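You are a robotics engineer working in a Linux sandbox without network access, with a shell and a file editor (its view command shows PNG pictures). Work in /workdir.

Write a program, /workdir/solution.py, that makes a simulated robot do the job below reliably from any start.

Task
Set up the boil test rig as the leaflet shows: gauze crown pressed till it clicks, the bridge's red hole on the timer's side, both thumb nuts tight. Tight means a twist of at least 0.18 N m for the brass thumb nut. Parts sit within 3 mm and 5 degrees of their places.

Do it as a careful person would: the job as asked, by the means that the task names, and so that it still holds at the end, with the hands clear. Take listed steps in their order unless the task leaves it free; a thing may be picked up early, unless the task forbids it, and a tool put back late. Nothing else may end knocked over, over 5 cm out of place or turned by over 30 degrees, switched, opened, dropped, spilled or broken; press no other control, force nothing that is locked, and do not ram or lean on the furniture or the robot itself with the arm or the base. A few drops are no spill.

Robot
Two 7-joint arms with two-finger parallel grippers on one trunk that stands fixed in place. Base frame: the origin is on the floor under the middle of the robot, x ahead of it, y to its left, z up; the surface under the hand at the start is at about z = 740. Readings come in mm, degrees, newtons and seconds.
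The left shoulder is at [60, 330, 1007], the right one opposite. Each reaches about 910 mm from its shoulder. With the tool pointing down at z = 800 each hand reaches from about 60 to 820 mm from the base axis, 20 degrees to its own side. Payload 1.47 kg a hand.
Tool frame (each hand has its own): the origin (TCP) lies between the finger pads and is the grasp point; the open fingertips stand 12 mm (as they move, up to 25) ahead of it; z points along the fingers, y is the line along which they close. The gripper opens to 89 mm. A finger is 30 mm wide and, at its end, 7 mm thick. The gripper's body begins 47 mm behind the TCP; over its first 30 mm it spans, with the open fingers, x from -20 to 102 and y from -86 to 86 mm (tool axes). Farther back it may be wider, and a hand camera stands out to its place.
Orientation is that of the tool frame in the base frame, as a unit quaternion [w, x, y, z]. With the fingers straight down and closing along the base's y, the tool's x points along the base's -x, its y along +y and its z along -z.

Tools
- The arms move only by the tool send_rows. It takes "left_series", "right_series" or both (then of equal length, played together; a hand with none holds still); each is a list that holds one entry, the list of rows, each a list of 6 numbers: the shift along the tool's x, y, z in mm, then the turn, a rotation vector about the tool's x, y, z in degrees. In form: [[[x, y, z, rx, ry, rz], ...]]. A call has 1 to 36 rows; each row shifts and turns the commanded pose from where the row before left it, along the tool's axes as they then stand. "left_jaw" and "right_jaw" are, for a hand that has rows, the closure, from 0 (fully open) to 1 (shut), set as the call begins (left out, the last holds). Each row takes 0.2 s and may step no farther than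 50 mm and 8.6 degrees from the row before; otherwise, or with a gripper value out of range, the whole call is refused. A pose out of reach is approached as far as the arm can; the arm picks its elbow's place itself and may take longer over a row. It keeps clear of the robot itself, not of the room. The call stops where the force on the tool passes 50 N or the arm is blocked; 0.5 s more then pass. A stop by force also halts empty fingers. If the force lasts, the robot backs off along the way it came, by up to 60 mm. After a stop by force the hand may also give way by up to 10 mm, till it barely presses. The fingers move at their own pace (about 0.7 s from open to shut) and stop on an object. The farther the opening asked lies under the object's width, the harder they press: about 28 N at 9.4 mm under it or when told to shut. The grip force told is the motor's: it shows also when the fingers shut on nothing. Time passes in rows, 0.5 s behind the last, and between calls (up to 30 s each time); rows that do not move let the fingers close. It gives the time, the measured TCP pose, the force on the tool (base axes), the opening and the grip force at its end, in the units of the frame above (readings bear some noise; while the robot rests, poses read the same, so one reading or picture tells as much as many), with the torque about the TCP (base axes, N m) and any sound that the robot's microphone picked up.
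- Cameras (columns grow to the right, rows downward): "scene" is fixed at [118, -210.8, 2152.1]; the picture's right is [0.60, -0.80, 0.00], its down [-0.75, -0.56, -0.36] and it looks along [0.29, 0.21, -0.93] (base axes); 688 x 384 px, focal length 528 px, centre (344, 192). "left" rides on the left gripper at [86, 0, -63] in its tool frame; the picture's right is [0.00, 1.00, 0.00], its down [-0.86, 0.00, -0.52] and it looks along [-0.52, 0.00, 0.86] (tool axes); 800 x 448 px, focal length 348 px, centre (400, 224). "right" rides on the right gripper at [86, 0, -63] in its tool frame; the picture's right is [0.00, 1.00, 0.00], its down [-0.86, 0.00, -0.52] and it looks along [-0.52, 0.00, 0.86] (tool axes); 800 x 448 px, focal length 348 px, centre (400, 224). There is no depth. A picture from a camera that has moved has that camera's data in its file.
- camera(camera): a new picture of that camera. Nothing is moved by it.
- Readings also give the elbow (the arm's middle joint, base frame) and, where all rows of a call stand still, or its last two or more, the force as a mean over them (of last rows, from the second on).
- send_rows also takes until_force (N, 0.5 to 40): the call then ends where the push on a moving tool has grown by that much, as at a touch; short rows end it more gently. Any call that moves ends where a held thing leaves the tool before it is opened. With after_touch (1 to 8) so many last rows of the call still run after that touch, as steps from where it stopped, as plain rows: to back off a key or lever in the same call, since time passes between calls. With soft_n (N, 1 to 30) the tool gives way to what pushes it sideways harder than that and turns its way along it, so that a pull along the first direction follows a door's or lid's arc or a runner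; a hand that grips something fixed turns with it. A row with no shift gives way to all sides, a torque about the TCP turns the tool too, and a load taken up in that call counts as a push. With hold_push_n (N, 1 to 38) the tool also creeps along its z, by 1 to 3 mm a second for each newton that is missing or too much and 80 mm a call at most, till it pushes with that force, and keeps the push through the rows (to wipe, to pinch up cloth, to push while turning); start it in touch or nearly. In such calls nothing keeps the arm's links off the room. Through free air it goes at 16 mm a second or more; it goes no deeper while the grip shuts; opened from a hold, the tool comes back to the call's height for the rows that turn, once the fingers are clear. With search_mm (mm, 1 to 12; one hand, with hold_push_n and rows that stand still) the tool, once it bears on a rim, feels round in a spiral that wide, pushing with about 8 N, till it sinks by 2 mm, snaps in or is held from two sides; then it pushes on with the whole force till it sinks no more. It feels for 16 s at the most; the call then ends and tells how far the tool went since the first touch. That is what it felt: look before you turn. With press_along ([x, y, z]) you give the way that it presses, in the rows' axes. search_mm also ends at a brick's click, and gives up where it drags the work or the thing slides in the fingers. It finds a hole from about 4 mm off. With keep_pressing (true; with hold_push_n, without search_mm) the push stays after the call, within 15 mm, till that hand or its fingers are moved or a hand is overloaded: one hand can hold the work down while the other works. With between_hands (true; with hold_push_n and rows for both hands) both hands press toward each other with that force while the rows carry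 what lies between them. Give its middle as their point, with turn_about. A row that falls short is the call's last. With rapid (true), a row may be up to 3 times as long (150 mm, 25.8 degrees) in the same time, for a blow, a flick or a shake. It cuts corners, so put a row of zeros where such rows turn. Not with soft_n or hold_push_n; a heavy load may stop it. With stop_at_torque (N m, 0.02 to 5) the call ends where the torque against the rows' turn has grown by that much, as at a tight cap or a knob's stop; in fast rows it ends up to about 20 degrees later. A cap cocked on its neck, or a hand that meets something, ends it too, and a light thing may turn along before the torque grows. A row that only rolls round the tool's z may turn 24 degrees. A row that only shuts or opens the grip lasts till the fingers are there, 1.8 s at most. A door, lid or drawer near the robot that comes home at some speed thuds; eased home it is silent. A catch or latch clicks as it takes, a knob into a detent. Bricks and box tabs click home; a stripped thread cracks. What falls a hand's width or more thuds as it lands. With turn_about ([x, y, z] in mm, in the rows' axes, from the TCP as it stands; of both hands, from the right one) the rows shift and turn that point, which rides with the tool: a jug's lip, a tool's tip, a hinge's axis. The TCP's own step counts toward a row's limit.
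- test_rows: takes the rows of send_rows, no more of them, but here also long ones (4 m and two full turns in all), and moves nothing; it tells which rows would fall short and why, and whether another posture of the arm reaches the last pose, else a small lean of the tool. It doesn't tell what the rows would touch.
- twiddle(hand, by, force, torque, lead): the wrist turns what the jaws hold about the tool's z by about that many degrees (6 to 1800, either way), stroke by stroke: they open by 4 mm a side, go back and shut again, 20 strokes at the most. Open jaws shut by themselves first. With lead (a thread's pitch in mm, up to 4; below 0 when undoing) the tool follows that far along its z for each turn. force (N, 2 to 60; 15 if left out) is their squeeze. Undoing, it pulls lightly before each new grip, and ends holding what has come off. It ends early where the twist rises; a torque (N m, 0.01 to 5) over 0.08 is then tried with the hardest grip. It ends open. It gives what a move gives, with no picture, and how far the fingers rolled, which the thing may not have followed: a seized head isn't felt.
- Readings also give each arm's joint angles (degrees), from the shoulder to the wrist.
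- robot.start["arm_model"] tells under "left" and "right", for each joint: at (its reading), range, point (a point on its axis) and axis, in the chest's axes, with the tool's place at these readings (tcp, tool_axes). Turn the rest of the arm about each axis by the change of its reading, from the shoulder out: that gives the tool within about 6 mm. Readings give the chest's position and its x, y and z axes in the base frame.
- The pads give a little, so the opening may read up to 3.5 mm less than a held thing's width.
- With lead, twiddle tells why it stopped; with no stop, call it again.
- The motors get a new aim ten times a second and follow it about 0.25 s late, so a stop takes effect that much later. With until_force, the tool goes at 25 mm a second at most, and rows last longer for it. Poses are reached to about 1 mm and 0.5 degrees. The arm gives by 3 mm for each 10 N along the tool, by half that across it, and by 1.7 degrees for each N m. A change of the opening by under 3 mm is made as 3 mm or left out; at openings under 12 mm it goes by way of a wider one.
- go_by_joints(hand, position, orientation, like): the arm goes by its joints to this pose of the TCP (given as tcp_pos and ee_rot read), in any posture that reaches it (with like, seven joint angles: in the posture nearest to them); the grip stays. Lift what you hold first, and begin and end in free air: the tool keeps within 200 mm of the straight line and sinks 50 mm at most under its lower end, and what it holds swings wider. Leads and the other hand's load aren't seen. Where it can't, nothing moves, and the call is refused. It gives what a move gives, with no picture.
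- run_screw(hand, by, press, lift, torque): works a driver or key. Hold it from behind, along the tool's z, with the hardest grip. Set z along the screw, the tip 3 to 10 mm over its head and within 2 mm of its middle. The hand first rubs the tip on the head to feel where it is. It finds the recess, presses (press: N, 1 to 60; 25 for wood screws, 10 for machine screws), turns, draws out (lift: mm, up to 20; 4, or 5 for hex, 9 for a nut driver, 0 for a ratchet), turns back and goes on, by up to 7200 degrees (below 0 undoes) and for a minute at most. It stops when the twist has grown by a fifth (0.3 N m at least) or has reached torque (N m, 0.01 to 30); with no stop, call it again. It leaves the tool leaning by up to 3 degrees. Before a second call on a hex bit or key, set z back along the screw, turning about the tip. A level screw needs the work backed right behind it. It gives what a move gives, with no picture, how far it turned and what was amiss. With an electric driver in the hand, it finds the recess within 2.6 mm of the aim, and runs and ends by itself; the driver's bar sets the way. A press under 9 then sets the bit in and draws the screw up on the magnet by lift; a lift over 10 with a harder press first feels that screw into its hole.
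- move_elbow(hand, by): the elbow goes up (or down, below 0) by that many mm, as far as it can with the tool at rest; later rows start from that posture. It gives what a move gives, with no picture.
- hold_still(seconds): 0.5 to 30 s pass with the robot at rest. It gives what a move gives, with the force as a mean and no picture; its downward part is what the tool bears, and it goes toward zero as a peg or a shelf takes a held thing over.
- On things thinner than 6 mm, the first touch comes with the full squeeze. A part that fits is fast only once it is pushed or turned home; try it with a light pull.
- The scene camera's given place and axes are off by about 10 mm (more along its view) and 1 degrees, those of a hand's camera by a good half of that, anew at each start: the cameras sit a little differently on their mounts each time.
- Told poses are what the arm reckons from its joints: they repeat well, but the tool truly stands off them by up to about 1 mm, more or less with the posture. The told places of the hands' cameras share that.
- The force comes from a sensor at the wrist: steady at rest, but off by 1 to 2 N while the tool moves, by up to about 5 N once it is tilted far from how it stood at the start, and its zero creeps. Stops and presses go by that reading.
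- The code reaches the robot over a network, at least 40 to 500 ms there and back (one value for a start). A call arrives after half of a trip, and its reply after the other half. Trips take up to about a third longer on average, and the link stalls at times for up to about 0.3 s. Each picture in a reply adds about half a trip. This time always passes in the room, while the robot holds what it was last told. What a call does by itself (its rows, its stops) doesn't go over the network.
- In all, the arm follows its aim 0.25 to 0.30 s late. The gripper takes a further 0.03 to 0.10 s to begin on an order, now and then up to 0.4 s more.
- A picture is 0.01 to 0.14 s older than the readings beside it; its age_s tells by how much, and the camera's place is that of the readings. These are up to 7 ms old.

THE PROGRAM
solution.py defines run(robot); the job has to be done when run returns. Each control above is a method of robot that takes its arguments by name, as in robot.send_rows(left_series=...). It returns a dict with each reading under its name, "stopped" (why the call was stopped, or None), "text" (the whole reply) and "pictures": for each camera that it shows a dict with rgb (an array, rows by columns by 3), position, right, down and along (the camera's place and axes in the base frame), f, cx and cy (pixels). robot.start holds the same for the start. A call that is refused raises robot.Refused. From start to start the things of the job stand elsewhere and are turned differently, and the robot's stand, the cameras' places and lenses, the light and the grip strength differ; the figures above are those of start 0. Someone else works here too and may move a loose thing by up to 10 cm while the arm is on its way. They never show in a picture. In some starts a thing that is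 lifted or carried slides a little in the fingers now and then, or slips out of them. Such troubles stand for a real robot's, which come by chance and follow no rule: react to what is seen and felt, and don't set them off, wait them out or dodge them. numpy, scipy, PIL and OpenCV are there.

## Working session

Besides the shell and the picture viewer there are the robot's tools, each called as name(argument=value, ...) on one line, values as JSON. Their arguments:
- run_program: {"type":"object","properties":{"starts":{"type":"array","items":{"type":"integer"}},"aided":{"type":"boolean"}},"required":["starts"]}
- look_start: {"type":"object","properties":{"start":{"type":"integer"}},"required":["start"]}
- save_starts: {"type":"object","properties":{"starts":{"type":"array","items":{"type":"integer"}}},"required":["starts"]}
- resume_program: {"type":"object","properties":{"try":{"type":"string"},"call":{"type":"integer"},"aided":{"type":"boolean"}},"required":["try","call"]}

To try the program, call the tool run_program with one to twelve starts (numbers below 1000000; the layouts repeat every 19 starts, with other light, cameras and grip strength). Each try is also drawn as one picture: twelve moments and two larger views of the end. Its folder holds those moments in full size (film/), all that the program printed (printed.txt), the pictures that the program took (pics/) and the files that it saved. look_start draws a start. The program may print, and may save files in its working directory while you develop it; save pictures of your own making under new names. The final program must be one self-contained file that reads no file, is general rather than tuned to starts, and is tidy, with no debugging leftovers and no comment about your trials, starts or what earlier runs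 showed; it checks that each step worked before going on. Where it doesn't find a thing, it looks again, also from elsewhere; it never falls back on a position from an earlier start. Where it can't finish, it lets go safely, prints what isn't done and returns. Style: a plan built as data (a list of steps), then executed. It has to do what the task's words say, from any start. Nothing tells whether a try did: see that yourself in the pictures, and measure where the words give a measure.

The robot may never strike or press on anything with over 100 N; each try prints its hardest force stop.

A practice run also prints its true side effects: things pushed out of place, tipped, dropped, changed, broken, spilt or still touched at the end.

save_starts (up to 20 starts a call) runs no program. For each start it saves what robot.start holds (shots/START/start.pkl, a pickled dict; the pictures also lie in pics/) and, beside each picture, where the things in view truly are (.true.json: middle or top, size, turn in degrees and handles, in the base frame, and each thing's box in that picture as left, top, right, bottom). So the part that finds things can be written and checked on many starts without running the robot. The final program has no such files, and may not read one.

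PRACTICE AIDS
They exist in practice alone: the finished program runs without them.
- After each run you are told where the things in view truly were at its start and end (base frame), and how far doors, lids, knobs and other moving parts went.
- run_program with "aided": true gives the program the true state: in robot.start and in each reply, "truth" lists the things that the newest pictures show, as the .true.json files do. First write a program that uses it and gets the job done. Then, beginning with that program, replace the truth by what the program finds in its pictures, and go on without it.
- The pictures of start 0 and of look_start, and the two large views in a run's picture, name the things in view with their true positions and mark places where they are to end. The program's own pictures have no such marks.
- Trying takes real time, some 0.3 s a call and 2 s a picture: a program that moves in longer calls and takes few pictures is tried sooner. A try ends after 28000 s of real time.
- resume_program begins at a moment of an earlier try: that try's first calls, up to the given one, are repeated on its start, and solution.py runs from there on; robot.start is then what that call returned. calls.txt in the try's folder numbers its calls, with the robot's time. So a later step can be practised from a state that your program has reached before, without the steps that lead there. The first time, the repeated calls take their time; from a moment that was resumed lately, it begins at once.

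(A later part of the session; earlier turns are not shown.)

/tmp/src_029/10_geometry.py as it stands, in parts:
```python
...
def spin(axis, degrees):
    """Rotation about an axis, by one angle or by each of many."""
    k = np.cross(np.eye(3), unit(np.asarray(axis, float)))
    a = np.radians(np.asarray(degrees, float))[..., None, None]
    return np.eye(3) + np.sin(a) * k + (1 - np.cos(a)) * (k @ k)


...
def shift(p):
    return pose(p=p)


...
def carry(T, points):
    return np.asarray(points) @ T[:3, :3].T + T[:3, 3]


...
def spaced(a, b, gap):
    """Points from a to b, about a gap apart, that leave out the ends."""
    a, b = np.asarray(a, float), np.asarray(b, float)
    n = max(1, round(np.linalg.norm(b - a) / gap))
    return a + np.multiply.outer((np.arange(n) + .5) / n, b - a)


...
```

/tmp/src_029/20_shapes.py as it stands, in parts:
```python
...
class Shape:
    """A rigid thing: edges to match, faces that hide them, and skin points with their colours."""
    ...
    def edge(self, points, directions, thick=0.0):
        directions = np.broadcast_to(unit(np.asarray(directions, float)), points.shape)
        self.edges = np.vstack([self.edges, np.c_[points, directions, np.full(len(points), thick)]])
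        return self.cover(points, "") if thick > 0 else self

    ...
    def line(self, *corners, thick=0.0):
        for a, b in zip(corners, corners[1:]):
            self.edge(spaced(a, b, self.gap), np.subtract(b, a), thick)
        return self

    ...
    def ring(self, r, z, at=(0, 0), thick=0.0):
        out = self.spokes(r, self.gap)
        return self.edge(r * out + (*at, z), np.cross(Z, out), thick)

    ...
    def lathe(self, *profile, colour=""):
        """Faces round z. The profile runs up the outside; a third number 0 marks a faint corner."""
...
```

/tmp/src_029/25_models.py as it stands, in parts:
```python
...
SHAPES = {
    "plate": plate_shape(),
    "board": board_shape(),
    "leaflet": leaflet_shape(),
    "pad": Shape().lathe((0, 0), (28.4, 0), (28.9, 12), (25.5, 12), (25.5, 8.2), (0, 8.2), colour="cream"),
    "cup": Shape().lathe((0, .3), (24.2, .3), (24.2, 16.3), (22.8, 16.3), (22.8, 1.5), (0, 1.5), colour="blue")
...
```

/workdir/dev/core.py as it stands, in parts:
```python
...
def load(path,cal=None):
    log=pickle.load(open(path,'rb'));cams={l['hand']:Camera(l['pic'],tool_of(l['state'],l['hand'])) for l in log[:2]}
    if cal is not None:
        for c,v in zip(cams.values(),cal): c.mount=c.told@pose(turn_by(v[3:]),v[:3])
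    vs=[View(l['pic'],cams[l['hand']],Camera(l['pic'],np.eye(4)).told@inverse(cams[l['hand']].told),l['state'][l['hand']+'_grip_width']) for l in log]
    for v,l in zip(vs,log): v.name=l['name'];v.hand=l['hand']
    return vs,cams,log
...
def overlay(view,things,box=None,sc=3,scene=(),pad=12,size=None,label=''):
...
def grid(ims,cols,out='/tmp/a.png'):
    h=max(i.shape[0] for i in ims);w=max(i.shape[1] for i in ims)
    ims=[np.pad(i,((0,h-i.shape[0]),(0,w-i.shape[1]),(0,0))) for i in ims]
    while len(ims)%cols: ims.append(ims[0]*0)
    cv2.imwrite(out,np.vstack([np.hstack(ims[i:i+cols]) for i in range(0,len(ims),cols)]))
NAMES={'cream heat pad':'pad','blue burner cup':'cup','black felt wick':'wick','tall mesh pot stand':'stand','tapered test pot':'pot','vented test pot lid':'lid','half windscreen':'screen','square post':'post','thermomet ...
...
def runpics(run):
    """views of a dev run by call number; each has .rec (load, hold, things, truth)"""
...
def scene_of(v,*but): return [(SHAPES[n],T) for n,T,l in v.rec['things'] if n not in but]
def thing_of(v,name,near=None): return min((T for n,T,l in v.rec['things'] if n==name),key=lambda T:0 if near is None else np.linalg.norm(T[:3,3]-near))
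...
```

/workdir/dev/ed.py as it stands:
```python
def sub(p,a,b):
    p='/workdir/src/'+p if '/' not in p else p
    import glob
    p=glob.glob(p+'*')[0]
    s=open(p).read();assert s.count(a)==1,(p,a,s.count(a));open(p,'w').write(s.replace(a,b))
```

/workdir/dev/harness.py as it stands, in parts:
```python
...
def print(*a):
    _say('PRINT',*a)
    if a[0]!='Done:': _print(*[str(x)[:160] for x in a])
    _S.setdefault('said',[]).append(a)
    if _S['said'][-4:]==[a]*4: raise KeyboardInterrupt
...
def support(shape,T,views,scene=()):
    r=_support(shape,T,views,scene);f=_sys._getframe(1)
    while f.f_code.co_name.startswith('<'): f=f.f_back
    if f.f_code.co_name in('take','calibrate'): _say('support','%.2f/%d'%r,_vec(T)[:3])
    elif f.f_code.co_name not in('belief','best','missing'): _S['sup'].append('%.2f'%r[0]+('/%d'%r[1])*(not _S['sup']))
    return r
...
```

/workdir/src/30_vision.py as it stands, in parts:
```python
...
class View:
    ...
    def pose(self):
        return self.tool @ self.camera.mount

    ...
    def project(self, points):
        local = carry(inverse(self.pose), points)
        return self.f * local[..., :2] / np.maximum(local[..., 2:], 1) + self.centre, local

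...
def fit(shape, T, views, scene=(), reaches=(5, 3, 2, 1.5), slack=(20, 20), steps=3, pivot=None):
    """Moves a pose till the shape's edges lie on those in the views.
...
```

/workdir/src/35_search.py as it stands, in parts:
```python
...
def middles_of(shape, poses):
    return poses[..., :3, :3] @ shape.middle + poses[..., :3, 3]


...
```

View /tmp/a.png

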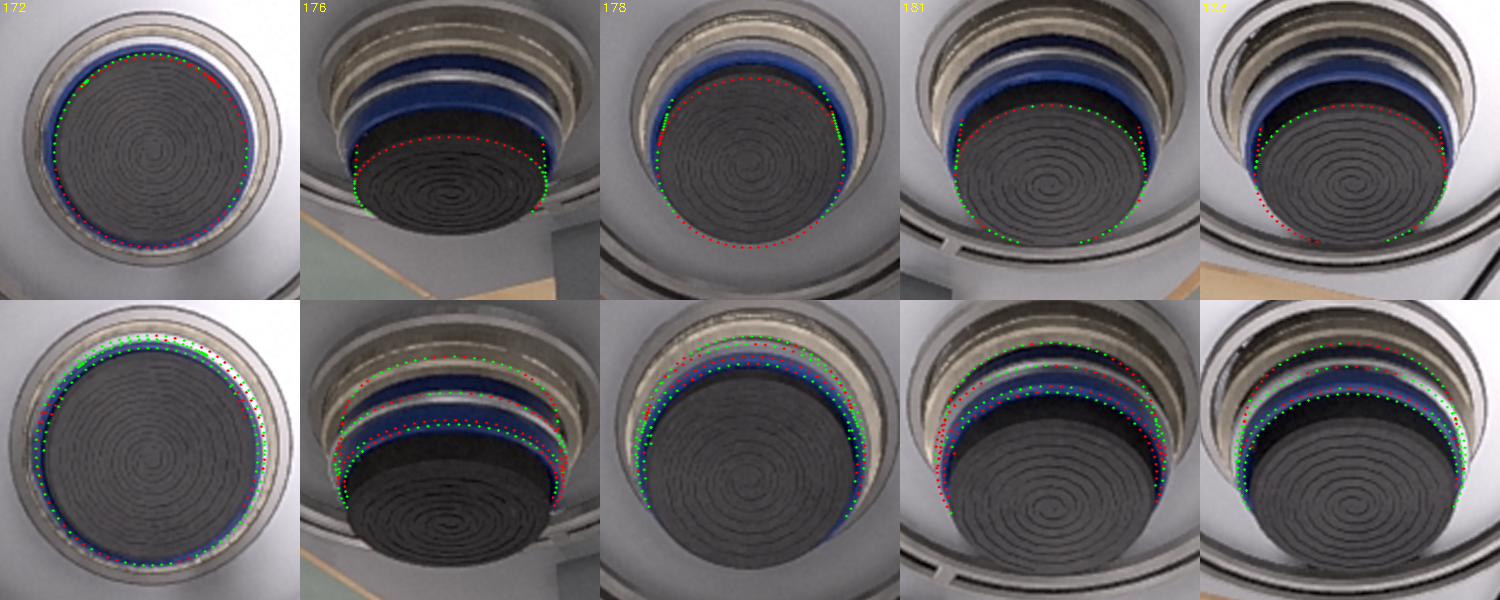

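```bash
cd /workdir; export OMP_NUM_THREADS=1; cat dev/chk2.py | head -30; python3 dev/chk2.py 025 026 028 029 030 2>&1 | cut -c1-220 | head -40; grep -h "check <wick" runs/02[5-9]*/log.txt runs/030*/log.txt | cut -c1-130
```

```text
import re,sys,glob
exec(open('/workdir/dev/core.py').read())
rows={}
for f in sum([glob.glob(f'/workdir/runs/{p}*/log.txt') for p in sys.argv[1:]],[]):
    step=None;low=None
    for l in open(f):
        m=re.search(r"CHECKPOINT (\d+)",l)
        if m: step=int(m[1])
        m=re.search(r'< lower (\S+)',l)
        if m: low=float(m[1])
        m=re.search(r'< check <(\w+) \[([^\]]*)\] t(\d+)> off (\S+) (\S+) err\[([^\]]*)\]',l)
        if m:
            s=PLAN[step];nom=middles_of(SHAPES[s.part],s.pose)
            rows.setdefault(step,[]).append(np.r_[np.array(m[2].split(),float)-nom,float(m[4]),float(m[5]),np.array(m[6].split(),float),low])
for k,r in sorted(rows.items()):
    r=np.array(r);ok=r[:,3]<6;r=r[ok];true=r[:,:2]-r[:,5:7]
    print('%-7s n%d'%(PLAN[k].part,len(r)),'meas mean',r[:,:3].mean(0).round(1),'sd',r[:,:3].std(0).round(1),'maxoff',r[:,3].max(),'maxang',r[:,4].max(),'true mean',true.mean(0).round(1),'max',np.linalg.norm(true,axis=1).max().round(1),'low %.1f sd %.1f'%(r[:,-1].mean(),r[:,-1].std()))
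pad     n34 meas mean [-0.1  0.  -0.5] sd [0.4 0.4 0.3] maxoff 1.8 maxang 0.5 true mean [-0.1 -0. ] max 1.8 low 0.1 sd 0.6
cup     n34 meas mean [ 0.1 -0.1  0. ] sd [0.5 0.7 0.3] maxoff 2.0 maxang 1.7 true mean [ 0.1 -0.2] max 2.9 low -0.0 sd 0.5
wick    n35 meas mean [ 0.4 -0.2 -0.2] sd [0.5 0.7 1. ] maxoff 4.7 maxang 1.4 true mean [ 0.3 -0.2] max 3.1 low 2.2 sd 1.0
crown   n32 meas mean [-0.1 -0.3 -0.1] sd [0.6 0.6 0.3] maxoff 1.6 maxang 0.9 true mean [-0.1 -0.3] max 2.8 low 1.3 sd 0.7
stand   n33 meas mean [0.2 0.1 0.1] sd [0.4 0.3 0.3] maxoff 1.2 maxang 5.4 true mean [ 0.3 -0. ] max 1.9 low 0.1 sd 0.2
pot     n35 meas mean [ 0.4  0.1 -0.1] sd [0.5 0.6 0.3] maxoff 1.8 maxang 4.6 true mean [1. 0.] max 2.5 low -0.2 sd 0.5
lid     n33 meas mean [ 0.2 -0.  -0.1] sd [0.8 0.9 0.4] maxoff 3.0 maxang 0.7 true mean [ 0.3 -0.1] max 3.2 low -0.9 sd 0.8
screen  n30 meas mean [ 0.1  0.  -0.1] sd [0.4 0.4 0.3] maxoff 1.1 maxang 0.9 true mean [ 0.4 -0. ] max 2.3 low 0.1 sd 0.3
screen  n30 meas mean [ 0.2  0.  -0.1] sd [0.4 0.4 0.3] maxoff 1.5 maxang 1.1 true mean [-0.4 -0.1] max 1.9 low 0.2 sd 0.5
post    n30 meas mean [-0.   0.1 -0.2] sd [0.3 0.4 0.3] maxoff 3.7 maxang 3.3 true mean [-0.1 -0.2] max 1.8 low 1.1 sd 4.3
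post    n30 meas mean [-0.  -0.1 -0.1] sd [0.3 0.3 0.3] maxoff 1.2 maxang 2.2 true mean [-0.1 -0.2] max 1.9 low 0.0 sd 0.5
bridge  n30 meas mean [0.4 0.  0. ] sd [0.6 0.5 0.2] maxoff 1.8 maxang 1.3 true mean [0.4 0. ] max 1.8 low 0.3 sd 0.3
nut     n30 meas mean [-0.  -0.  -0.2] sd [0.2 0.2 0.2] maxoff 0.8 maxang 0.5 true mean [-71.6  12.3] max 266.0 low 6.9 sd 0.4
nut     n30 meas mean [ 0.3  0.2 -0.3] sd [0.3 0.4 0.3] maxoff 1.1 maxang 0.6 true mean [ 0.1 88.6] max 191.1 low 6.8 sd 0.6
blue    n30 meas mean [0.5 0.1 0.1] sd [0.6 0.7 0.3] maxoff 2.0 maxang 1.2 true mean [0.6 0.1] max 2.9 low 2.5 sd 5.2
red     n30 meas mean [ 0.6  0.  -0. ] sd [0.6 0.7 0.2] maxoff 2.2 maxang 0.5 true mean [ 0.8 -0.1] max 2.1 low 1.9 sd 5.2
timer   n30 meas mean [ 0.2 -0.   0.1] sd [0.6 0.5 0.4] maxoff 2.3 maxang 2.6 true mean [0.2 0.1] max 2.1 low 1.0 sd 1.2
 146 < check <wick [-0. -1.3 23.4] t1> off 1.9 1.1 err[0.3 -0.4 1.2] t1/0 0.38/74 0.38 0.54 0.54 0.54 0.51 0.34
 146 < check <wick [-0. -0.4 21.3] t0> off 1.0 0.3 err[0.2 -0.4 -0.8] t0/0 0.29/134 0.29 0.30 0.30 0.30 0.20 0.53
 146 < check <wick [0.1 -0.5 21.3] t0> off 1.1 0.2 err[0.4 -0.2 -0.6] t0/0 0.24/166 0.24 0.24 0.24 0.24 0.42 0.59
 147 < check <wick [-0.2 -0.1 21.4] t0> off 1.0 0.2 err[0.1 0.1 -0.3] t0/0 0.25/160 0.25 0.28 0.28 0.28 0.40 0.60
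 142 < check <wick [-0.4 -0.1 21.5] t0> off 0.9 0.4 err[0.1 -1.7 0.2] t0/0 0.25/175 0.25 0.26 0.26 0.26 0.42 0.46
 173 < check <wick [0.4 -0.5 21.4] t0> off 1.1 0.2 err[1.2 -0.2 0.1] t0/0 0.38/119 0.38 0.41 0.41 0.41 0.28 0.65
 141 < check <wick [-0.6 0.3 22. ] t0> off 0.8 0.4 err[0.4 -0.6 0.2] t0/0 0.27/124 0.27 0.27 0.27 0.27 0.44 0.60
 230 < check <wick [1.5 0.3 24.5] t0> off 2.7 0.3 err[1. 0.1 3.2] t0/0 0.40/124 0.40 0.43 0.43 0.43 0.53 0.43
 243 < check <wick [0.7 0.1 22. ] t0> off 0.8 0.1 err[0.2 -0.1 0.8] t0/0 0.39/176 0.39 0.41 0.41 0.41 0.52 0.65
 152 < check <wick [0.1 -0.7 21.7] t0> off 0.9 0.4 err[-0.4 -0.2 -0.9] t0/0 0.28/176 0.28 0.31 0.31 0.31 0.56 0.56
 151 < check <wick [1.4 1. 21.4] t1> off 2.0 0.5 err[1.1 0.5 -0. ] t1/0 0.32/141 0.32 0.34 0.34 0.34 0.63 0.38
 150 < check <wick [0.4 0.8 22.6] t0> off 0.9 0.2 err[0.2 0.2 0.5] t0/0 0.39/155 0.39 0.40 0.40 0.40 0.52 0.47
 144 < check <wick [0.9 -0.7 21.9] t0> off 1.2 0.1 err[0.5 0.1 0.2] t0/0 0.44/154 0.44 0.48 0.48 0.48 0.27 0.67
 189 < check <wick [0.3 -0.1 21.8] t0> off 0.6 0.3 err[-1.2 0.6 -0.1] t0/0 0.32/159 0.32 0.32 0.32 0.32 0.46 0.53
 144 < check <wick [0.2 0.3 21.7] t0> off 0.7 0.3 err[0. -0.2 -0.2] t0/0 0.31/171 0.31 0.31 0.32 0.31 0.47 0.53
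 174 < check <wick [0.4 0.6 22. ] t0> off 0.8 0.4 err[-1. 0.6 -0.5] t0/0 0.30/156 0.30 0.29 0.29 0.29 0.43 0.53
 151 < check <wick [-0.2 -0.2 21.6] t0> off 0.8 0.2 err[-0.2 -0.3 -0.5] t0/0 0.29/167 0.29 0.32 0.32 0.32 0.51 0.59
 162 < check <wick [-0.1 0.6 22. ] t1> off 0.7 0.6 err[-0.2 0.8 0.1] t1/0 0.42/138 0.42 0.42 0.42 0.42 0.54 0.60
 140 < check <wick [0.8 0.3 22.7] t0> off 0.9 0.3 err[-0.2 -0.3 0.8] t0/0 0.26/146 0.26 0.28 0.28 0.28 0.47 0.54
 158 < check <wick [1. 0.6 21.7] t0> off 1.3 0.1 err[-0.1 0.1 -0.1] t0/0 0.42/147 0.42 0.43 0.42 0.43 0.33 0.68
 148 < check <wick [0.5 -1.2 22.9] t0> off 1.4 0.4 err[-0.5 -1. 1. ] t0/0 0.37/155 0.37 0.39 0.39 0.39 0.53 0.57
 144 < check <wick [0.3 -0.1 21.9] t0> off 0.5 0.3 err[0.7 -0.1 0.2] t0/0 0.28/138 0.28 0.29 0.29 0.29 0.51 0.61
 155 < check <wick [0.9 -0.6 22.1] t0> off 1.1 0.3 err[-0.3 2.3 0.6] t0/0 0.39/145 0.39 0.41 0.41 0.41 0.46 0.69
 176 < check <wick [0.9 -2.3 26.5] t1> off 4.7 1.4 err[-0.3 -0.4 4.9] t1/0 0.34/136 0.34 0.36 0.36 0.36 0.49 0.33
 162 < check <wick [-0.6 -0. 22. ] t0> off 0.7 0.4 err[0.1 0.1 -0. ] t0/0 0.38/116 0.38 0.42 0.42 0.42 0.54 0.69
 199 < check <wick [-0.2 -0.2 21.5] t1> off 0.9 0.6 err[-0.4 -0.6 -0.8] t1/0 0.43/160 0.43 0.43 0.43 0.43 0.52 0.57
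 180 < check <wick [0.3 0.6 21.4] t0> off 1.1 0.2 err[0.1 -0.3 -0.6] t0/0 0.22/146 0.22 0.26 0.26 0.26 0.19 0.61
 170 < check <wick [0.6 -0.9 21.7] t0> off 1.2 0.3 err[0.4 0.6 0.1] t0/0 0.36/131 0.36 0.36 0.36 0.36 0.56 0.65
 159 < check <wick [0.1 0.5 21.6] t0> off 0.8 0.0 err[0.2 0. -0.4] t0/0 0.33/132 0.33 0.35 0.35 0.35 0.49 0.69
 182 < check <wick [-0.1 -1.1 21.3] t0> off 1.5 0.3 err[-0. -0.3 -0.6] t0/0 0.45/128 0.45 0.46 0.46 0.46 0.26 0.65
 182 < check <wick [0.8 -0.7 21.6] t0> off 1.3 0.4 err[-0.3 -0.5 -0.1] t0/0 0.22/175 0.22 0.24 0.24 0.24 0.44 0.42
 169 < check <wick [0.4 0.8 22.7] t0> off 1.0 0.2 err[0.6 0. 1. ] t0/0 0.43/141 0.43 0.44 0.44 0.44 0.51 0.50
 193 < check <wick [1.3 -0.6 22.2] t0> off 1.4 0.2 err[-0.7 0.1 0.3] t0/0 0.38/164 0.38 0.39 0.39 0.39 0.65 0.68
 285 < check <wick [0.2 -1.2 22.1] t0> off 1.2 0.2 err[-0.8 0.9 0.5] t0/0 0.33/154 0.33 0.34 0.34 0.34 0.46 0.60
 163 < check <wick [0.9 -0.5 21.9] t0> off 1.1 0.2 err[0.9 -0.6 0.9] t0/0 0.32/160 0.32 0.33 0.33 0.33 0.46 0.69
```

```bash
cd /workdir; export OMP_NUM_THREADS=1; awk '/do .mesh stand/,/Done: mesh/' runs/030_start56/log.txt | grep -v "examine" | cut -c1-190 | head -40; python3 - <<'E'
import pickle,glob,numpy as np
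out=[]
for f in sorted(glob.glob('/workdir/runs/02[5-9]*/pics.pkl')+glob.glob('/workdir/runs/03*/pics.pkl')):
    recs=pickle.load(open(f,'rb'))
    y=[(r['n'],t['yaw']) for r in recs for t in r['truth'] or [] if 'stand' in t['name']]
    if y and recs[-1]['n']>400: out.append('%s:%.0f>%.0f'%(f.split('/')[3].replace('_start','/'),y[0][1],y[-1][1]))
print(*out)
E
sed -n 41,52p src/25_models.py
```

```text
 327 > do 'mesh stand rou' [1235s/4388s]
 333 < locate 3views <stand [-231.3 361.7 20.5] t14>err[-0.2 1.7 1. ] t14/14
 333 > take Move(left stand c2.3 w73 p14 lean13/14 seat) [1255s/4527s]
 335 support 0.64/380 [-223.3 357.9 -12.9]
 336 . l until_force=5 p [-233.3 364.2 38.1] F [0.8 0.5 0.3] w 86.0 0.0
 337 . l left_jaw=0.29 p [-233.4 364.3 38.2] F [0.8 0.5 0.5] w 73.1 26.1
 338 < inspect [-1.5 0.3 52.4 21.4 165.1 -2.7] err[0.2 1.4 0.1] t14/14 0.63/352 0.63 0.63 0.44 0.39 0.37 0.63
 339 . l until_force=12 p [-233.3 364.5 83.3] F [0.8 0.5 0.1] w 73.1 25.7
 340 < inspect [-1.5 0.3 52.4 21.4 165.1 -2.7] err[0.3 1.6 0.2] t14/14 0.64/352 0.66 0.66 0.44 0.38 0.38 0.66
 340 > insert Move(left stand c2.3 w73 p14 lean13/14 seat) 'mesh stand rou' [1288s/4575s]
 342 < inspect [-1.5 0.3 52.4 21.4 165.1 -2.7] err[-1.1 1.3 0.9] t0/1 0.65/352 0.65 0.65 0.46 0.44 0.43 0.65
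 342 < seat_of [-0.1 0.2 0. 0. 0. 0. ] 
 343 . l until_force=3.0 p [1.4 -0.3 52.6] F [0.7 0.6 0.6] w 73.1 25.9 stopped in row 19 TOUCH
 343 < lower 0.20 
 344 . l left_jaw=0.03 p [1.3 -0.3 52.5] F [0.5 0.5 0.5] w 86.0 0.1
 349 < check <stand [-0.3 0.5 34.8] t0> off 0.7 0.2 err[-1.3 1.5 0.2] t0/0 0.57/504 0.50 0.49 0.51 0.56 0.50 0.49
 349 PRINT Done: mesh stand round the burner
025/1:-90>-90 025/11:-149>90 025/17:-36>-90 025/7:-90>-90 026/22:146>-90 026/28:-40>90 026/31:-90>90 026/32:-133>90 026/33:174>90 026/34:-133>-90 026/35:28>-89 026/37:151>-90 027/31:90>90 028/38:75>-90 028/40:-77>90 028/41:146>-90 028/43:-7>90 028/53:-133>-90 028/54:28>-90 029/42:-38>-90 029/67:-8>90 030/44:26>-90 030/45:-90>90 030/46:-90>-90 030/47:-40>90 030/48:-8>90 030/49:-149>-90 030/51:-133>-90 030/52:174>90 030/55:-36>-90 030/56:151>110 030/63:26>-90
def stand_shape():
    s = Shape(gap=4.14)
    for z in np.linspace(.4, 62.5, 6):
        s.ring(35.55, z, thick=1.1)
    for foot in 35.55 * spin(Z, np.arange(10, 360, 20)) @ X:
        s.line(foot, foot + 62.5 * Z, thick=1.1)
    for x in (-16, 16):
        s.edge(spaced((x, -32, 56.2), (x, 32, 56.2), 1.5), Y, thick=2)
    return s


def pot_shape():
```

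```bash
cd /workdir; export OMP_NUM_THREADS=1; cat > /tmp/q.py <<'E'
exec(open('/workdir/dev/core.py').read())
P=runpics('030_start56');ns=[r['n'] for r in P.recs if 327<r['n']<350];print(ns)
S=SHAPES['stand'];ims=[]
for n in (ns[0],ns[1],ns[2],ns[-2],ns[-1]):
    v=P[n];T=thing_of(P[335 if n<340 else 351 if 351 in [r['n'] for r in P.recs] else [r['n'] for r in P.recs if r['n']>349][0]],'stand');sc=scene_of(v,'stand')
    ims.append(overlay(v,[],box=(lambda uv:(*(uv.mean(0)-np.ptp(uv,axis=0).max()*.58),*(uv.mean(0)+np.ptp(uv,axis=0).max()*.58)))(v.project(carry(T,S.skin))[0]),sc=310/(1.16*np.ptp(v.project(carry(T,S.skin))[0],axis=0).max()),label=str(n)))
    ims.append(overlay(v,[(S,T)],scene=sc,size=310,pad=8,label=str(n)))
    print(n,['%.2f'%support(S,T@pose(spin(Z,a)),[v],sc)[0] for a in range(-80,100,20)])
grid(ims[::2]+ims[1::2],5)
E
python3 /tmp/q.py
```

```text
[329, 331, 333, 335, 338, 340, 342, 347, 349]
329 ['0.63', '0.63', '0.64', '0.65', '0.65', '0.65', '0.64', '0.63', '0.63']
331 ['0.67', '0.66', '0.66', '0.66', '0.66', '0.65', '0.67', '0.67', '0.67']
333 ['0.72', '0.71', '0.71', '0.71', '0.71', '0.73', '0.71', '0.71', '0.71']
347 ['0.63', '0.63', '0.64', '0.64', '0.64', '0.65', '0.64', '0.64', '0.64']
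349 ['0.71', '0.70', '0.71', '0.72', '0.72', '0.71', '0.70', '0.71', '0.71']
```

View /tmp/a.png

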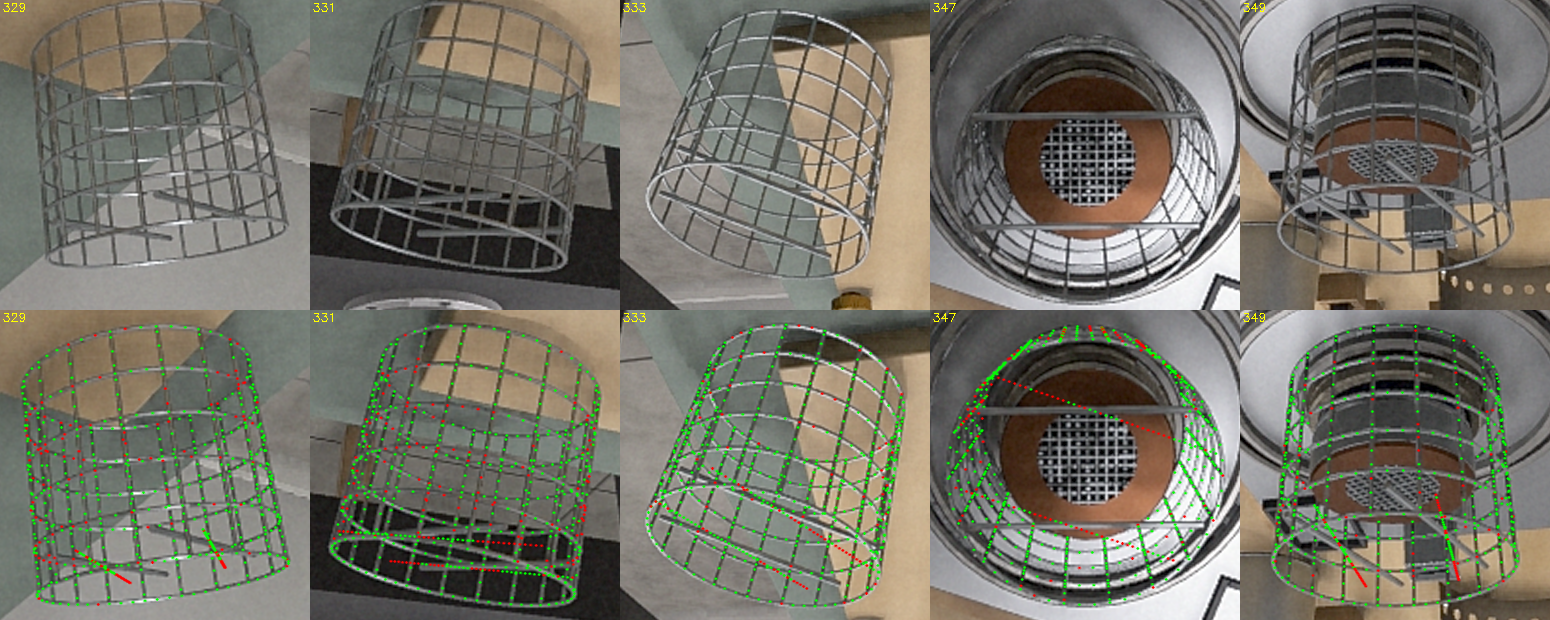

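```bash
cd /workdir; export OMP_NUM_THREADS=1; cat > /tmp/q.py <<'E'
exec(open('/workdir/dev/core.py').read())
import re
S=SHAPES['stand']
def rods(x=16,z=56.2,t=2,L=30):
    s=Shape()
    for a in (-x,x): s.line((a,-L,z),(a,L,z),thick=t)
    return s
data=[]
for run in sorted(glob.glob('/workdir/runs/030*'))[1:]:
    log=open(run+'/log.txt').read();P=runpics(run.split('/')[-1]);ns=[r['n'] for r in P.recs]
    for kind in ('locate 3views <stand','check <stand'):
        n=int(re.findall(r'(\d+) +< '+kind,log)[-1]);i=ns.index(n);vs=[P[k] for k in ns[i-(2 if 'loc' in kind else 1):i+1]]
        T=thing_of(P[ns[i+1]],'stand');sc=scene_of(vs[0],'stand');R=rods()
        sup=[support(R,T@pose(spin(Z,a)),vs,sc)[0] for a in range(-80,100,20)];full_=[support(S,T@pose(spin(Z,a)),vs,sc)[0] for a in range(-80,100,20)]
        print(run[-7:],kind[:5],np.array(sup),'%.3f'%(np.sort(full_)[-1]-np.sort(full_)[-2]),np.argmax(full_)==np.argmax(sup))
        data.append((T@pose(spin(Z,range(-80,100,20)[np.argmax(sup)])),vs,sc))
        for v in vs: v.tones
    P.clear()
for k,vals in dict(x=(15,15.5,16,16.5,17),z=(54.7,55.2,55.7,56.2,56.7),t=(1.6,2,2.4,2.8)).items():
    print(k,[(x,'%.2f'%np.mean([support(rods(**{k:x}),*d)[0] for d in data])) for x in vals])
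E
python3 /tmp/q.py
```

```text
start44 locat [0.3  0.3  0.34 0.4  0.48 0.33 0.28 0.34 0.34] 0.007 True
start44 check [0.27 0.25 0.25 0.28 0.63 0.32 0.3  0.33 0.29] 0.032 True
start45 locat [0.27 0.31 0.31 0.37 0.29 0.35 0.32 0.33 0.3 ] 0.001 True
start45 check [0.26 0.28 0.28 0.32 0.55 0.34 0.31 0.3  0.33] 0.021 True
start46 locat [0.15 0.19 0.17 0.19 0.31 0.19 0.16 0.16 0.14] 0.012 True
start46 check [0.14 0.19 0.22 0.25 0.54 0.24 0.2  0.19 0.16] 0.029 True
start47 locat [0.21 0.25 0.23 0.26 0.54 0.25 0.25 0.18 0.16] 0.027 True
start47 check [0.24 0.28 0.28 0.31 0.4  0.25 0.28 0.3  0.17] 0.013 True
start48 locat [0.28 0.23 0.22 0.27 0.39 0.31 0.18 0.23 0.22] 0.011 True
start48 check [0.24 0.28 0.27 0.32 0.41 0.33 0.26 0.22 0.23] 0.015 True
start49 locat [0.2  0.19 0.2  0.24 0.54 0.24 0.21 0.22 0.2 ] 0.020 True
start49 check [0.2  0.21 0.22 0.27 0.59 0.23 0.24 0.26 0.2 ] 0.027 True
start51 locat [0.18 0.18 0.2  0.22 0.4  0.24 0.21 0.21 0.19] 0.012 True
start51 check [0.14 0.22 0.18 0.24 0.54 0.28 0.22 0.19 0.13] 0.029 True
start52 locat [0.23 0.24 0.26 0.28 0.29 0.27 0.23 0.2  0.22] 0.004 True
start52 check [0.14 0.1  0.17 0.24 0.59 0.27 0.2  0.16 0.18] 0.034 True
start55 locat [0.22 0.25 0.29 0.35 0.59 0.31 0.3  0.29 0.28] 0.018 True
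start55 check [0.27 0.39 0.39 0.37 0.62 0.41 0.42 0.38 0.26] 0.018 True
start56 locat [0.34 0.31 0.35 0.34 0.43 0.41 0.38 0.29 0.26] 0.002 False
start56 check [0.3  0.33 0.32 0.32 0.35 0.41 0.34 0.36 0.35] 0.002 True
start63 locat [0.27 0.3  0.26 0.35 0.53 0.34 0.29 0.3  0.28] 0.016 True
start63 check [0.28 0.28 0.25 0.3  0.66 0.35 0.27 0.31 0.27] 0.034 True
x [(15, '0.39'), (15.5, '0.44'), (16, '0.49'), (16.5, '0.45'), (17, '0.38')]
z [(54.7, '0.51'), (55.2, '0.56'), (55.7, '0.54'), (56.2, '0.49'), (56.7, '0.46')]
t [(1.6, '0.52'), (2, '0.49'), (2.4, '0.46'), (2.8, '0.44')]
```

```bash
cd /workdir; export OMP_NUM_THREADS=1; cat > /tmp/q.py <<'E'
exec(open('/workdir/dev/core.py').read())
import re
S=SHAPES['stand']
def rods(x=16,z=55.4,t=1.6,L=30,a=0):
    s=Shape()
    for b in (-x,x): s.line(spin(Z,a)@(b,-L,z),spin(Z,a)@(b,L,z),thick=t)
    return s
data=[]
for run in sorted(glob.glob('/workdir/runs/030*'))[1:]:
    log=open(run+'/log.txt').read();P=runpics(run.split('/')[-1]);ns=[r['n'] for r in P.recs]
    for kind in ('locate 3views <stand','check <stand'):
        n=int(re.findall(r'(\d+) +< '+kind,log)[-1]);i=ns.index(n);vs=[P[k] for k in ns[i-(2 if 'loc' in kind else 1):i+1]]
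        T=thing_of(P[ns[i+1]],'stand')@pose(spin(Z,20*('56' in run)));sc=scene_of(vs[0],'stand')
        data.append((T,vs,sc))
    P.clear()
p=dict(x=16,z=55.4,t=1.6,a=0)
for it in range(2):
  for k,d in dict(t=.25,z=.25,x=.2,a=1).items():
    vals=p[k]+d*np.arange(-2,3);r=[np.mean([support(rods(**{**p,k:x}),*d)[0] for d in data]) for x in vals];p[k]=vals[np.argmax(r)];print(k,vals,np.array(r))
R=rods(**p)
for T,vs,sc in data:
    sup=[support(R,T@pose(spin(Z,a)),vs,sc)[0] for a in range(-80,100,20)];print('%.2f/%.2f'%(sup[4],np.delete(sup,4).max()),end=' ')
grid([overlay(vs[k],[(R,T)],scene=sc,size=300,pad=8) for T,vs,sc in [data[i] for i in(2,4,14,18,19)] for k in(0,1)],5)
E
python3 /tmp/q.py
```

```text
t [1.1  1.35 1.6  1.85 2.1 ] [0.56 0.55 0.55 0.56 0.57]
z [54.9  55.15 55.4  55.65 55.9 ] [0.56 0.58 0.57 0.55 0.51]
x [15.6 15.8 16.  16.2 16.4] [0.52 0.56 0.58 0.56 0.51]
a [-2 -1  0  1  2] [0.49 0.55 0.58 0.55 0.5 ]
t [1.6  1.85 2.1  2.35 2.6 ] [0.55 0.57 0.58 0.57 0.55]
z [54.65 54.9  55.15 55.4  55.65] [0.52 0.56 0.58 0.57 0.55]
x [15.6 15.8 16.  16.2 16.4] [0.52 0.56 0.58 0.56 0.51]
a [-2 -1  0  1  2] [0.49 0.55 0.58 0.55 0.5 ]
0.68/0.37 0.66/0.35 0.67/0.39 0.71/0.32 0.48/0.22 0.49/0.25 0.50/0.30 0.59/0.34 0.67/0.31 0.60/0.30 0.54/0.25 0.59/0.28 0.49/0.22 0.50/0.27 0.58/0.29 0.54/0.26 0.55/0.36 0.55/0.43 0.60/0.45 0.61/0.38 0.52/0.36 0.69/0.34 
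```

View /tmp/a.png

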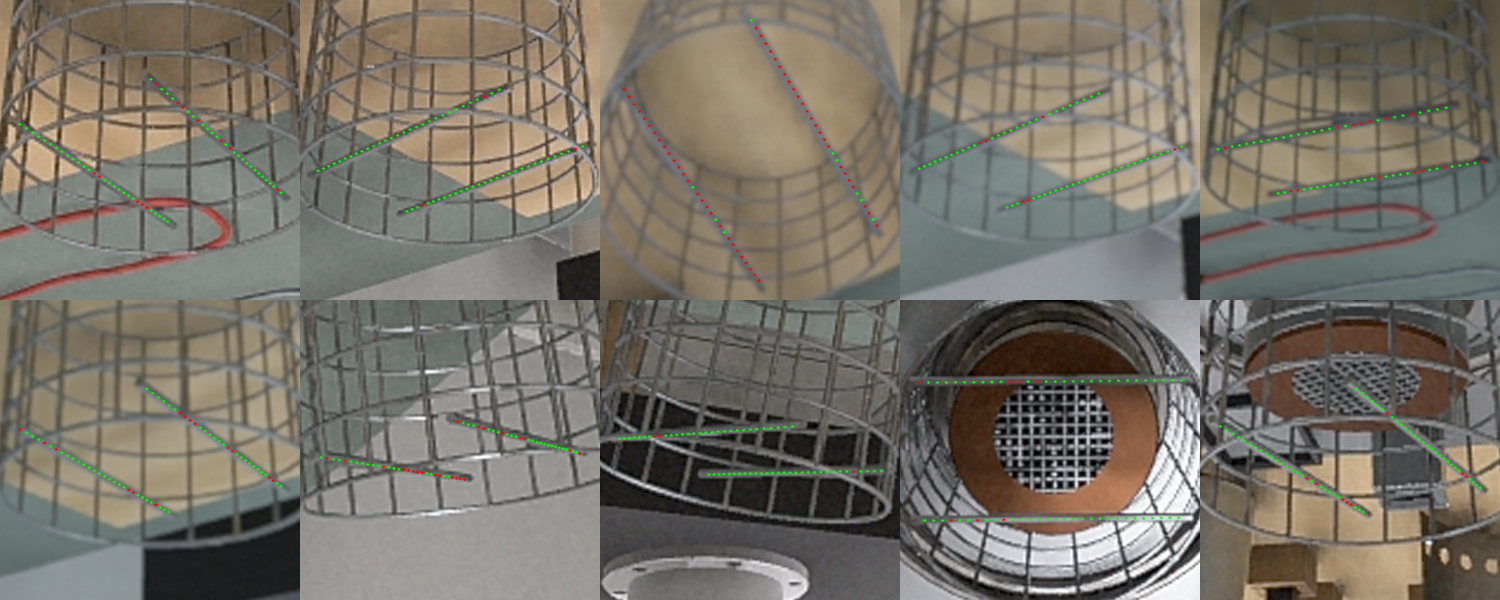

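```bash
cd /workdir; export OMP_NUM_THREADS=1; cat > /tmp/e.py <<'E'
exec(open('/workdir/dev/ed.py').read())
sub('25','''    for x in (-16, 16):
        s.edge(spaced((x, -32, 56.2), (x, 32, 56.2), 1.5), Y, thick=2)
    return s
''','''    s.gap = 1.0    # only the two rods tell how it is turned, so they count for more
    return s.line((-16, -31, 55.2), (-16, 31, 55.2), thick=2.1).line((16, -31, 55.2), (16, 31, 55.2), thick=2.1)
''')
E
python3 /tmp/e.py; cat > dev/sets.py <<'E'
"""recorded view sets: sets(kind, name, runs) yields (run, n, T_after, views, scene, truth)"""
import re
def sets(kind,name,*runs):
    for run in sorted(sum([glob.glob('/workdir/runs/'+r+'*') for r in runs],[])):
        if not os.path.exists(run+'/pics.pkl'): continue
        log=open(run+'/log.txt').read();run=run.split('/')[-1];P=runpics(run);ns=[r['n'] for r in P.recs]
        for m in re.finditer(r'(\d+) +< '+('locate 3views' if kind=='locate' else kind)+' <'+name+r' \[([^\]]*)\]',log):
            n=int(m[1]);mid=np.array(m[2].split(),float)
            if n not in ns[:-1]: continue
            i=ns.index(n);vs=[P[k] for k in ns[i-(2 if kind=='locate' else 1):i+1]];things=P.recs[i+1]['things']
            k=min((k for k,t in enumerate(things) if t[0]==name),key=lambda k:np.linalg.norm(middles_of(SHAPES[name],things[k][1])-mid))
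            tr=[t for t in P.recs[i]['truth'] or [] if NAMES.get(t['name'])==name]
            yield run.replace('_start','/'),n,things[k][1],vs,[(SHAPES[t[0]],t[1]) for j,t in enumerate(P.recs[i]['things']) if j!=k],tr
            P.clear()
E
cat > /tmp/q.py <<'E'
exec(open('/workdir/dev/core.py').read());exec(open('/workdir/dev/sets.py').read())
def wick(r=21.5,z=20.5,rs=21.5,r2=20,z2=22,two=0):
    s=Shape().lathe((0,0),(20,0,0),(21.5,1.5),(rs,1.6,0),(rs,20.4,0),(r2,z2,0),(0,z2),colour='black').ring(r,z)
    return s.ring(r2,z2) if two else s
data=[]
for run,n,T,vs,sc,tr in sets('check','wick','028','029','030'):
    cup=[U for s,U in sc if s is SHAPES['cup']][0];U=shift((*(T if T[2,3]<13 else cup)[:2,3],11.3));data.append((U,vs,sc,run))
def score(S):
    return np.array([support(S,fit(S,U,vs,sc,(3,2,1.5),(1,1,.02,.02,.02,.02)),vs,sc)[0] for U,vs,sc,_ in data])
print(len(data),score(wick()))
p=dict(r=21.5,z=20.5,rs=21.5)
for it in range(2):
  for k,d in dict(z=.4,r=.25,rs=.25).items():
    vals=p[k]+d*np.arange(-2,3);r=[score(wick(**{**p,k:x})).mean() for x in vals];p[k]=vals[np.argmax(r)];print(k,vals,np.array(r))
S=wick(**p);print(score(S))
grid([overlay(vs[k],[(S,fit(S,U,vs,sc,(3,2,1.5),(1,1,.02,.02,.02,.02)))],scene=sc,size=300,pad=12,label=run) for U,vs,sc,run in [data[i] for i in(0,3,10,12,15)] for k in(0,1)],5)
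E
python3 /tmp/q.py
```

```text
22 [0.43 0.42 0.45 0.48 0.56 0.49 0.6  0.51 0.52 0.67 0.66 0.63 0.38 0.51 0.52 0.57 0.47 0.31 0.52 0.68 0.59 0.63]
z [19.7 20.1 20.5 20.9 21.3] [0.56 0.57 0.53 0.49 0.47]
r [21.   21.25 21.5  21.75 22.  ] [0.39 0.46 0.57 0.55 0.5 ]
rs [21.   21.25 21.5  21.75 22.  ] [0.55 0.56 0.57 0.57 0.55]
z [19.3 19.7 20.1 20.5 20.9] [0.54 0.56 0.57 0.53 0.49]
r [21.   21.25 21.5  21.75 22.  ] [0.39 0.46 0.57 0.55 0.5 ]
rs [21.   21.25 21.5  21.75 22.  ] [0.55 0.56 0.57 0.57 0.55]
[0.5  0.47 0.55 0.53 0.58 0.5  0.71 0.54 0.59 0.71 0.62 0.69 0.44 0.55 0.59 0.65 0.53 0.33 0.58 0.63 0.57 0.7 ]
```

View /tmp/a.png

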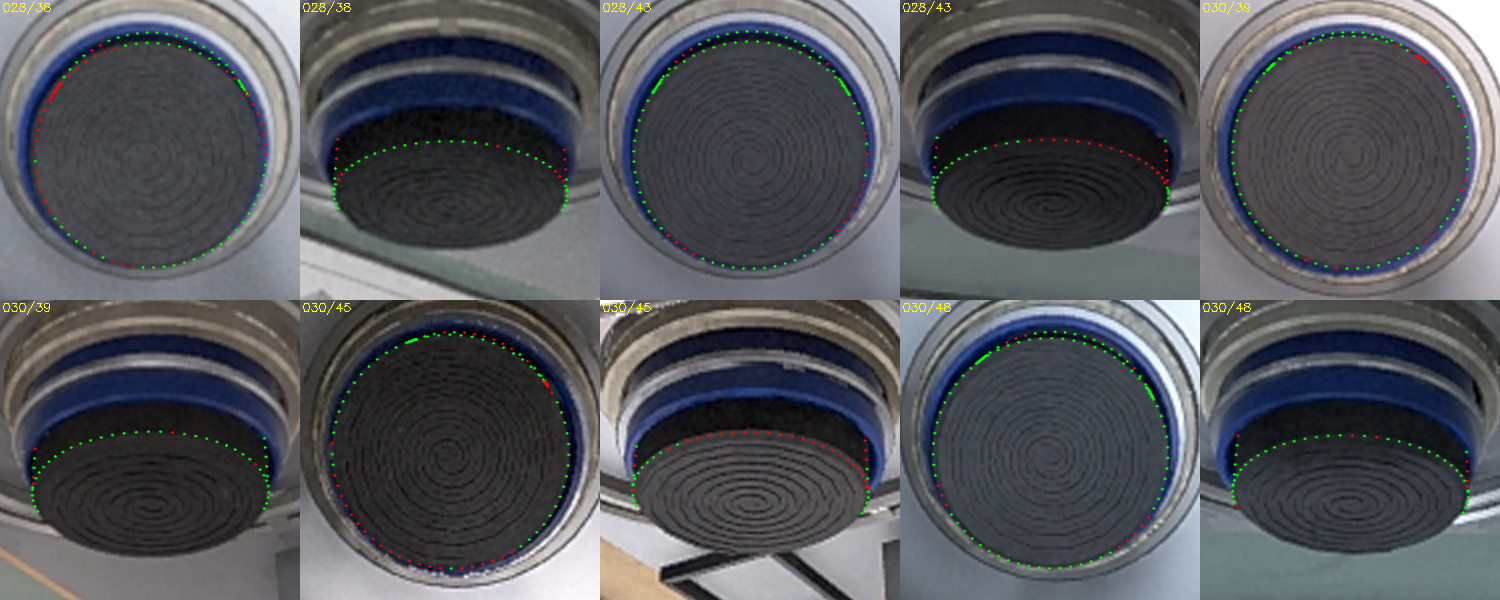

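```bash
cd /workdir; python3 - <<'E'
import re,glob,collections
d=collections.defaultdict(list)
for f in glob.glob('/workdir/runs/02[5-9]*/log.txt')+glob.glob('/workdir/runs/030*/log.txt'):
    L=open(f).read().split('\n')
    for a,b in zip(L,L[1:]):
        m=re.search(r'examine \(.*\] (\S+)\) \S+/(\d+)',a);k=re.search(r'locate 3views <(\w+)',b)
        if m and k: d[k[1]].append((int(m[2]),float(m[1])))
for k,v in d.items(): print(k,len(v),'counts',sorted(x[0] for x in v)[:7],'beliefs',sorted(x[1] for x in v)[:7])
E
awk '/do .pot on the/,/Done: pot/' runs/030_start52/log.txt | grep -v "examine\|seat_of\|go_by\|support" | cut -c1-170 | head -64
```

```text
pad 32 counts [578, 643, 646, 648, 669, 672, 708] beliefs [0.43, 0.45, 0.46, 0.47, 0.47, 0.49, 0.49]
cup 39 counts [138, 140, 145, 201, 241, 246, 453] beliefs [0.33, 0.36, 0.37, 0.37, 0.4, 0.4, 0.41]
wick 42 counts [28, 28, 29, 57, 70, 185, 209] beliefs [0.37, 0.4, 0.41, 0.44, 0.47, 0.48, 0.48]
crown 34 counts [430, 447, 466, 481, 483, 486, 487] beliefs [0.36, 0.39, 0.45, 0.45, 0.45, 0.46, 0.46]
stand 30 counts [834, 997, 1056, 1062, 1064, 1069, 1077] beliefs [0.51, 0.51, 0.52, 0.52, 0.54, 0.55, 0.55]
pot 33 counts [567, 773, 788, 789, 792, 800, 805] beliefs [0.34, 0.36, 0.36, 0.36, 0.37, 0.37, 0.37]
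lid 36 counts [38, 112, 136, 173, 189, 219, 411] beliefs [0.34, 0.34, 0.35, 0.35, 0.36, 0.37, 0.41]
screen 67 counts [229, 373, 541, 549, 569, 571, 574] beliefs [0.33, 0.41, 0.42, 0.43, 0.43, 0.43, 0.44]
post 54 counts [391, 465, 474, 475, 483, 483, 484] beliefs [0.45, 0.46, 0.46, 0.46, 0.46, 0.49, 0.5]
red 40 counts [197, 302, 360, 364, 371, 374, 375] beliefs [0.32, 0.34, 0.37, 0.37, 0.4, 0.4, 0.43]
bridge 28 counts [976, 1332, 1336, 1345, 1394, 1395, 1396] beliefs [0.32, 0.55, 0.56, 0.57, 0.57, 0.58, 0.59]
nut 59 counts [225, 231, 235, 241, 243, 248, 249] beliefs [0.37, 0.4, 0.41, 0.41, 0.41, 0.41, 0.42]
blue 47 counts [309, 332, 338, 340, 341, 342, 345] beliefs [0.39, 0.4, 0.44, 0.45, 0.45, 0.45, 0.46]
timer 32 counts [313, 328, 329, 333, 337, 340, 342] beliefs [0.45, 0.47, 0.47, 0.48, 0.51, 0.51, 0.52]
 224 > do 'pot on the sta' [987s/2944s]
 233 < locate 3views <pot [-182. -189.8 15.6] t0>err[-0.8 -0.1 0.4] t0/0
 233 > take Move(right pot c1.1 w63 p14 lean14/14 seat) [1030s/3114s]
 236 . r until_force=5 p [-179.4 -189. 47.9] F [-0.3 -1. -1.2] w 76.0 0.0
 237 . r right_jaw=0.41 p [-179.3 -189.1 47.9] F [-0.1 -0.9 -0.9] w 62.0 22.2
 238 < inspect [2.9 0.8 57.9 175.7 23.3 -20.6] err[-1.1 -0.1 0.4] t0/0 0.55/272 0.56 0.57 0.20 0.17 0.18 0.56
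 239 . r until_force=12 p [-179.6 -189.5 79. ] F [-0.3 -1.1 -1.6] w 62.0 21.6
 240 < inspect [2.4 0.6 57.7 175.6 23.3 -20.8] err[0.3 -0.3 0.7] t0/0 0.53/272 0.60 0.60 0.20 0.16 0.19 0.60
 240 > insert Move(right pot c1.1 w63 p14 lean14/14 seat) 'pot on the sta' [1066s/3156s]
 242 < inspect [2.4 0.6 57.7 175.6 23.3 -20.8] err[-0.3 -0.4 0.7] t1/1 0.62/271 0.62 0.62 0.24 0.21 0.27 0.62
 243 . r until_force=3.0 p [3.2 1.2 114. ] F [0. -0.6 -0.5] w 62.0 21.9 stopped in row 9 TOUCH
 243 < lower -0.01 
 244 . r right_jaw=0.15 p [3.1 1.2 113.9] F [-0.1 -0.8 -0.8] w 75.2 0.1
 249 < check <pot [0.6 0.3 81.9] t0> off 0.3 4.4 err[-0.4 -0. 0.7] t0/0 0.56/568 0.57 0.57 0.57 0.57 0.57 0.57
 249 PRINT pot on the stand: the pot does not show in its seat
 255 < locate 3views <pot [0.8 0.2 81.6] t0>err[-0.1 -0.2 0.4] t0/0
 259 < check <pot [0.5 0.2 81.8] t0> off 0.3 4.6 err[-0.5 -0.1 0.5] t0/0 0.51/570 0.51 0.52 0.52 0.52 0.52 0.52
 259 PRINT pot on the stand: the pot does not show in its seat
 265 < locate 3views <pot [0.4 0.2 81.9] t0>err[-0.5 -0.1 0.7] t0/0
 269 < check <pot [0.7 0.5 81.7] t0> off 0.7 4.0 err[-0.3 0.1 0.4] t0/0 0.58/555 0.59 0.58 0.57 0.57 0.57 0.57
 269 PRINT pot on the stand: the pot does not show in its seat
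 269 > review [1194s/3611s]
 282 . r p [-265.3 -489.8 288. ] F [-0.3 -0.8 -1.2] w 88.8 0.1
 299 < locate 3views <pot [0.4 0.2 81.7] t0>err[-0.5 -0.1 0.5] t0/0
 305 < locate 3views <pot [0.4 0.3 81.7] t0>err[-0.5 -0. 0.5] t0/0
 305 > take Move(right pot c0.1 w63 p0 lean0/0 seat) [1367s/4397s]
 308 . r until_force=5 p [0.3 0.6 114. ] F [-0.4 -1. -0.9] w 76.0 0.1
 309 . r right_jaw=0.41 p [0.4 0.7 114.5] F [-0.4 -1. -0.8] w 62.4 23.5
 310 < inspect [-0.5 -0.1 58. 178.4 24. 0.2] err[0. 0.5 0.9] t0/0 0.53/285 0.59 0.58 0.34 0.25 0.28 0.50
 310 > nudge right 'pot on the sta' [1397s/4428s]
 311 . r until_force=3.0 p [-1.2 0.1 114.5] F [-0.1 -0.8 -1.1] w 62.4 22.7
 312 . r until_force=9.0 p [-0.2 0.2 114.1] F [-2. -2.1 5. ] w 62.4 23.2
 313 . r right_jaw=0.15 p [-0.2 0.1 114.1] F [-0.3 -0.9 -1.1] w 75.6 0.1
 318 < check <pot [0.2 -0. 81.9] t0> off 0.2 0.2 err[-0.8 0.2 0.7] t0/0 0.50/564 0.51 0.51 0.51 0.51 0.51 0.51
 318 PRINT Done: pot on the stand
```

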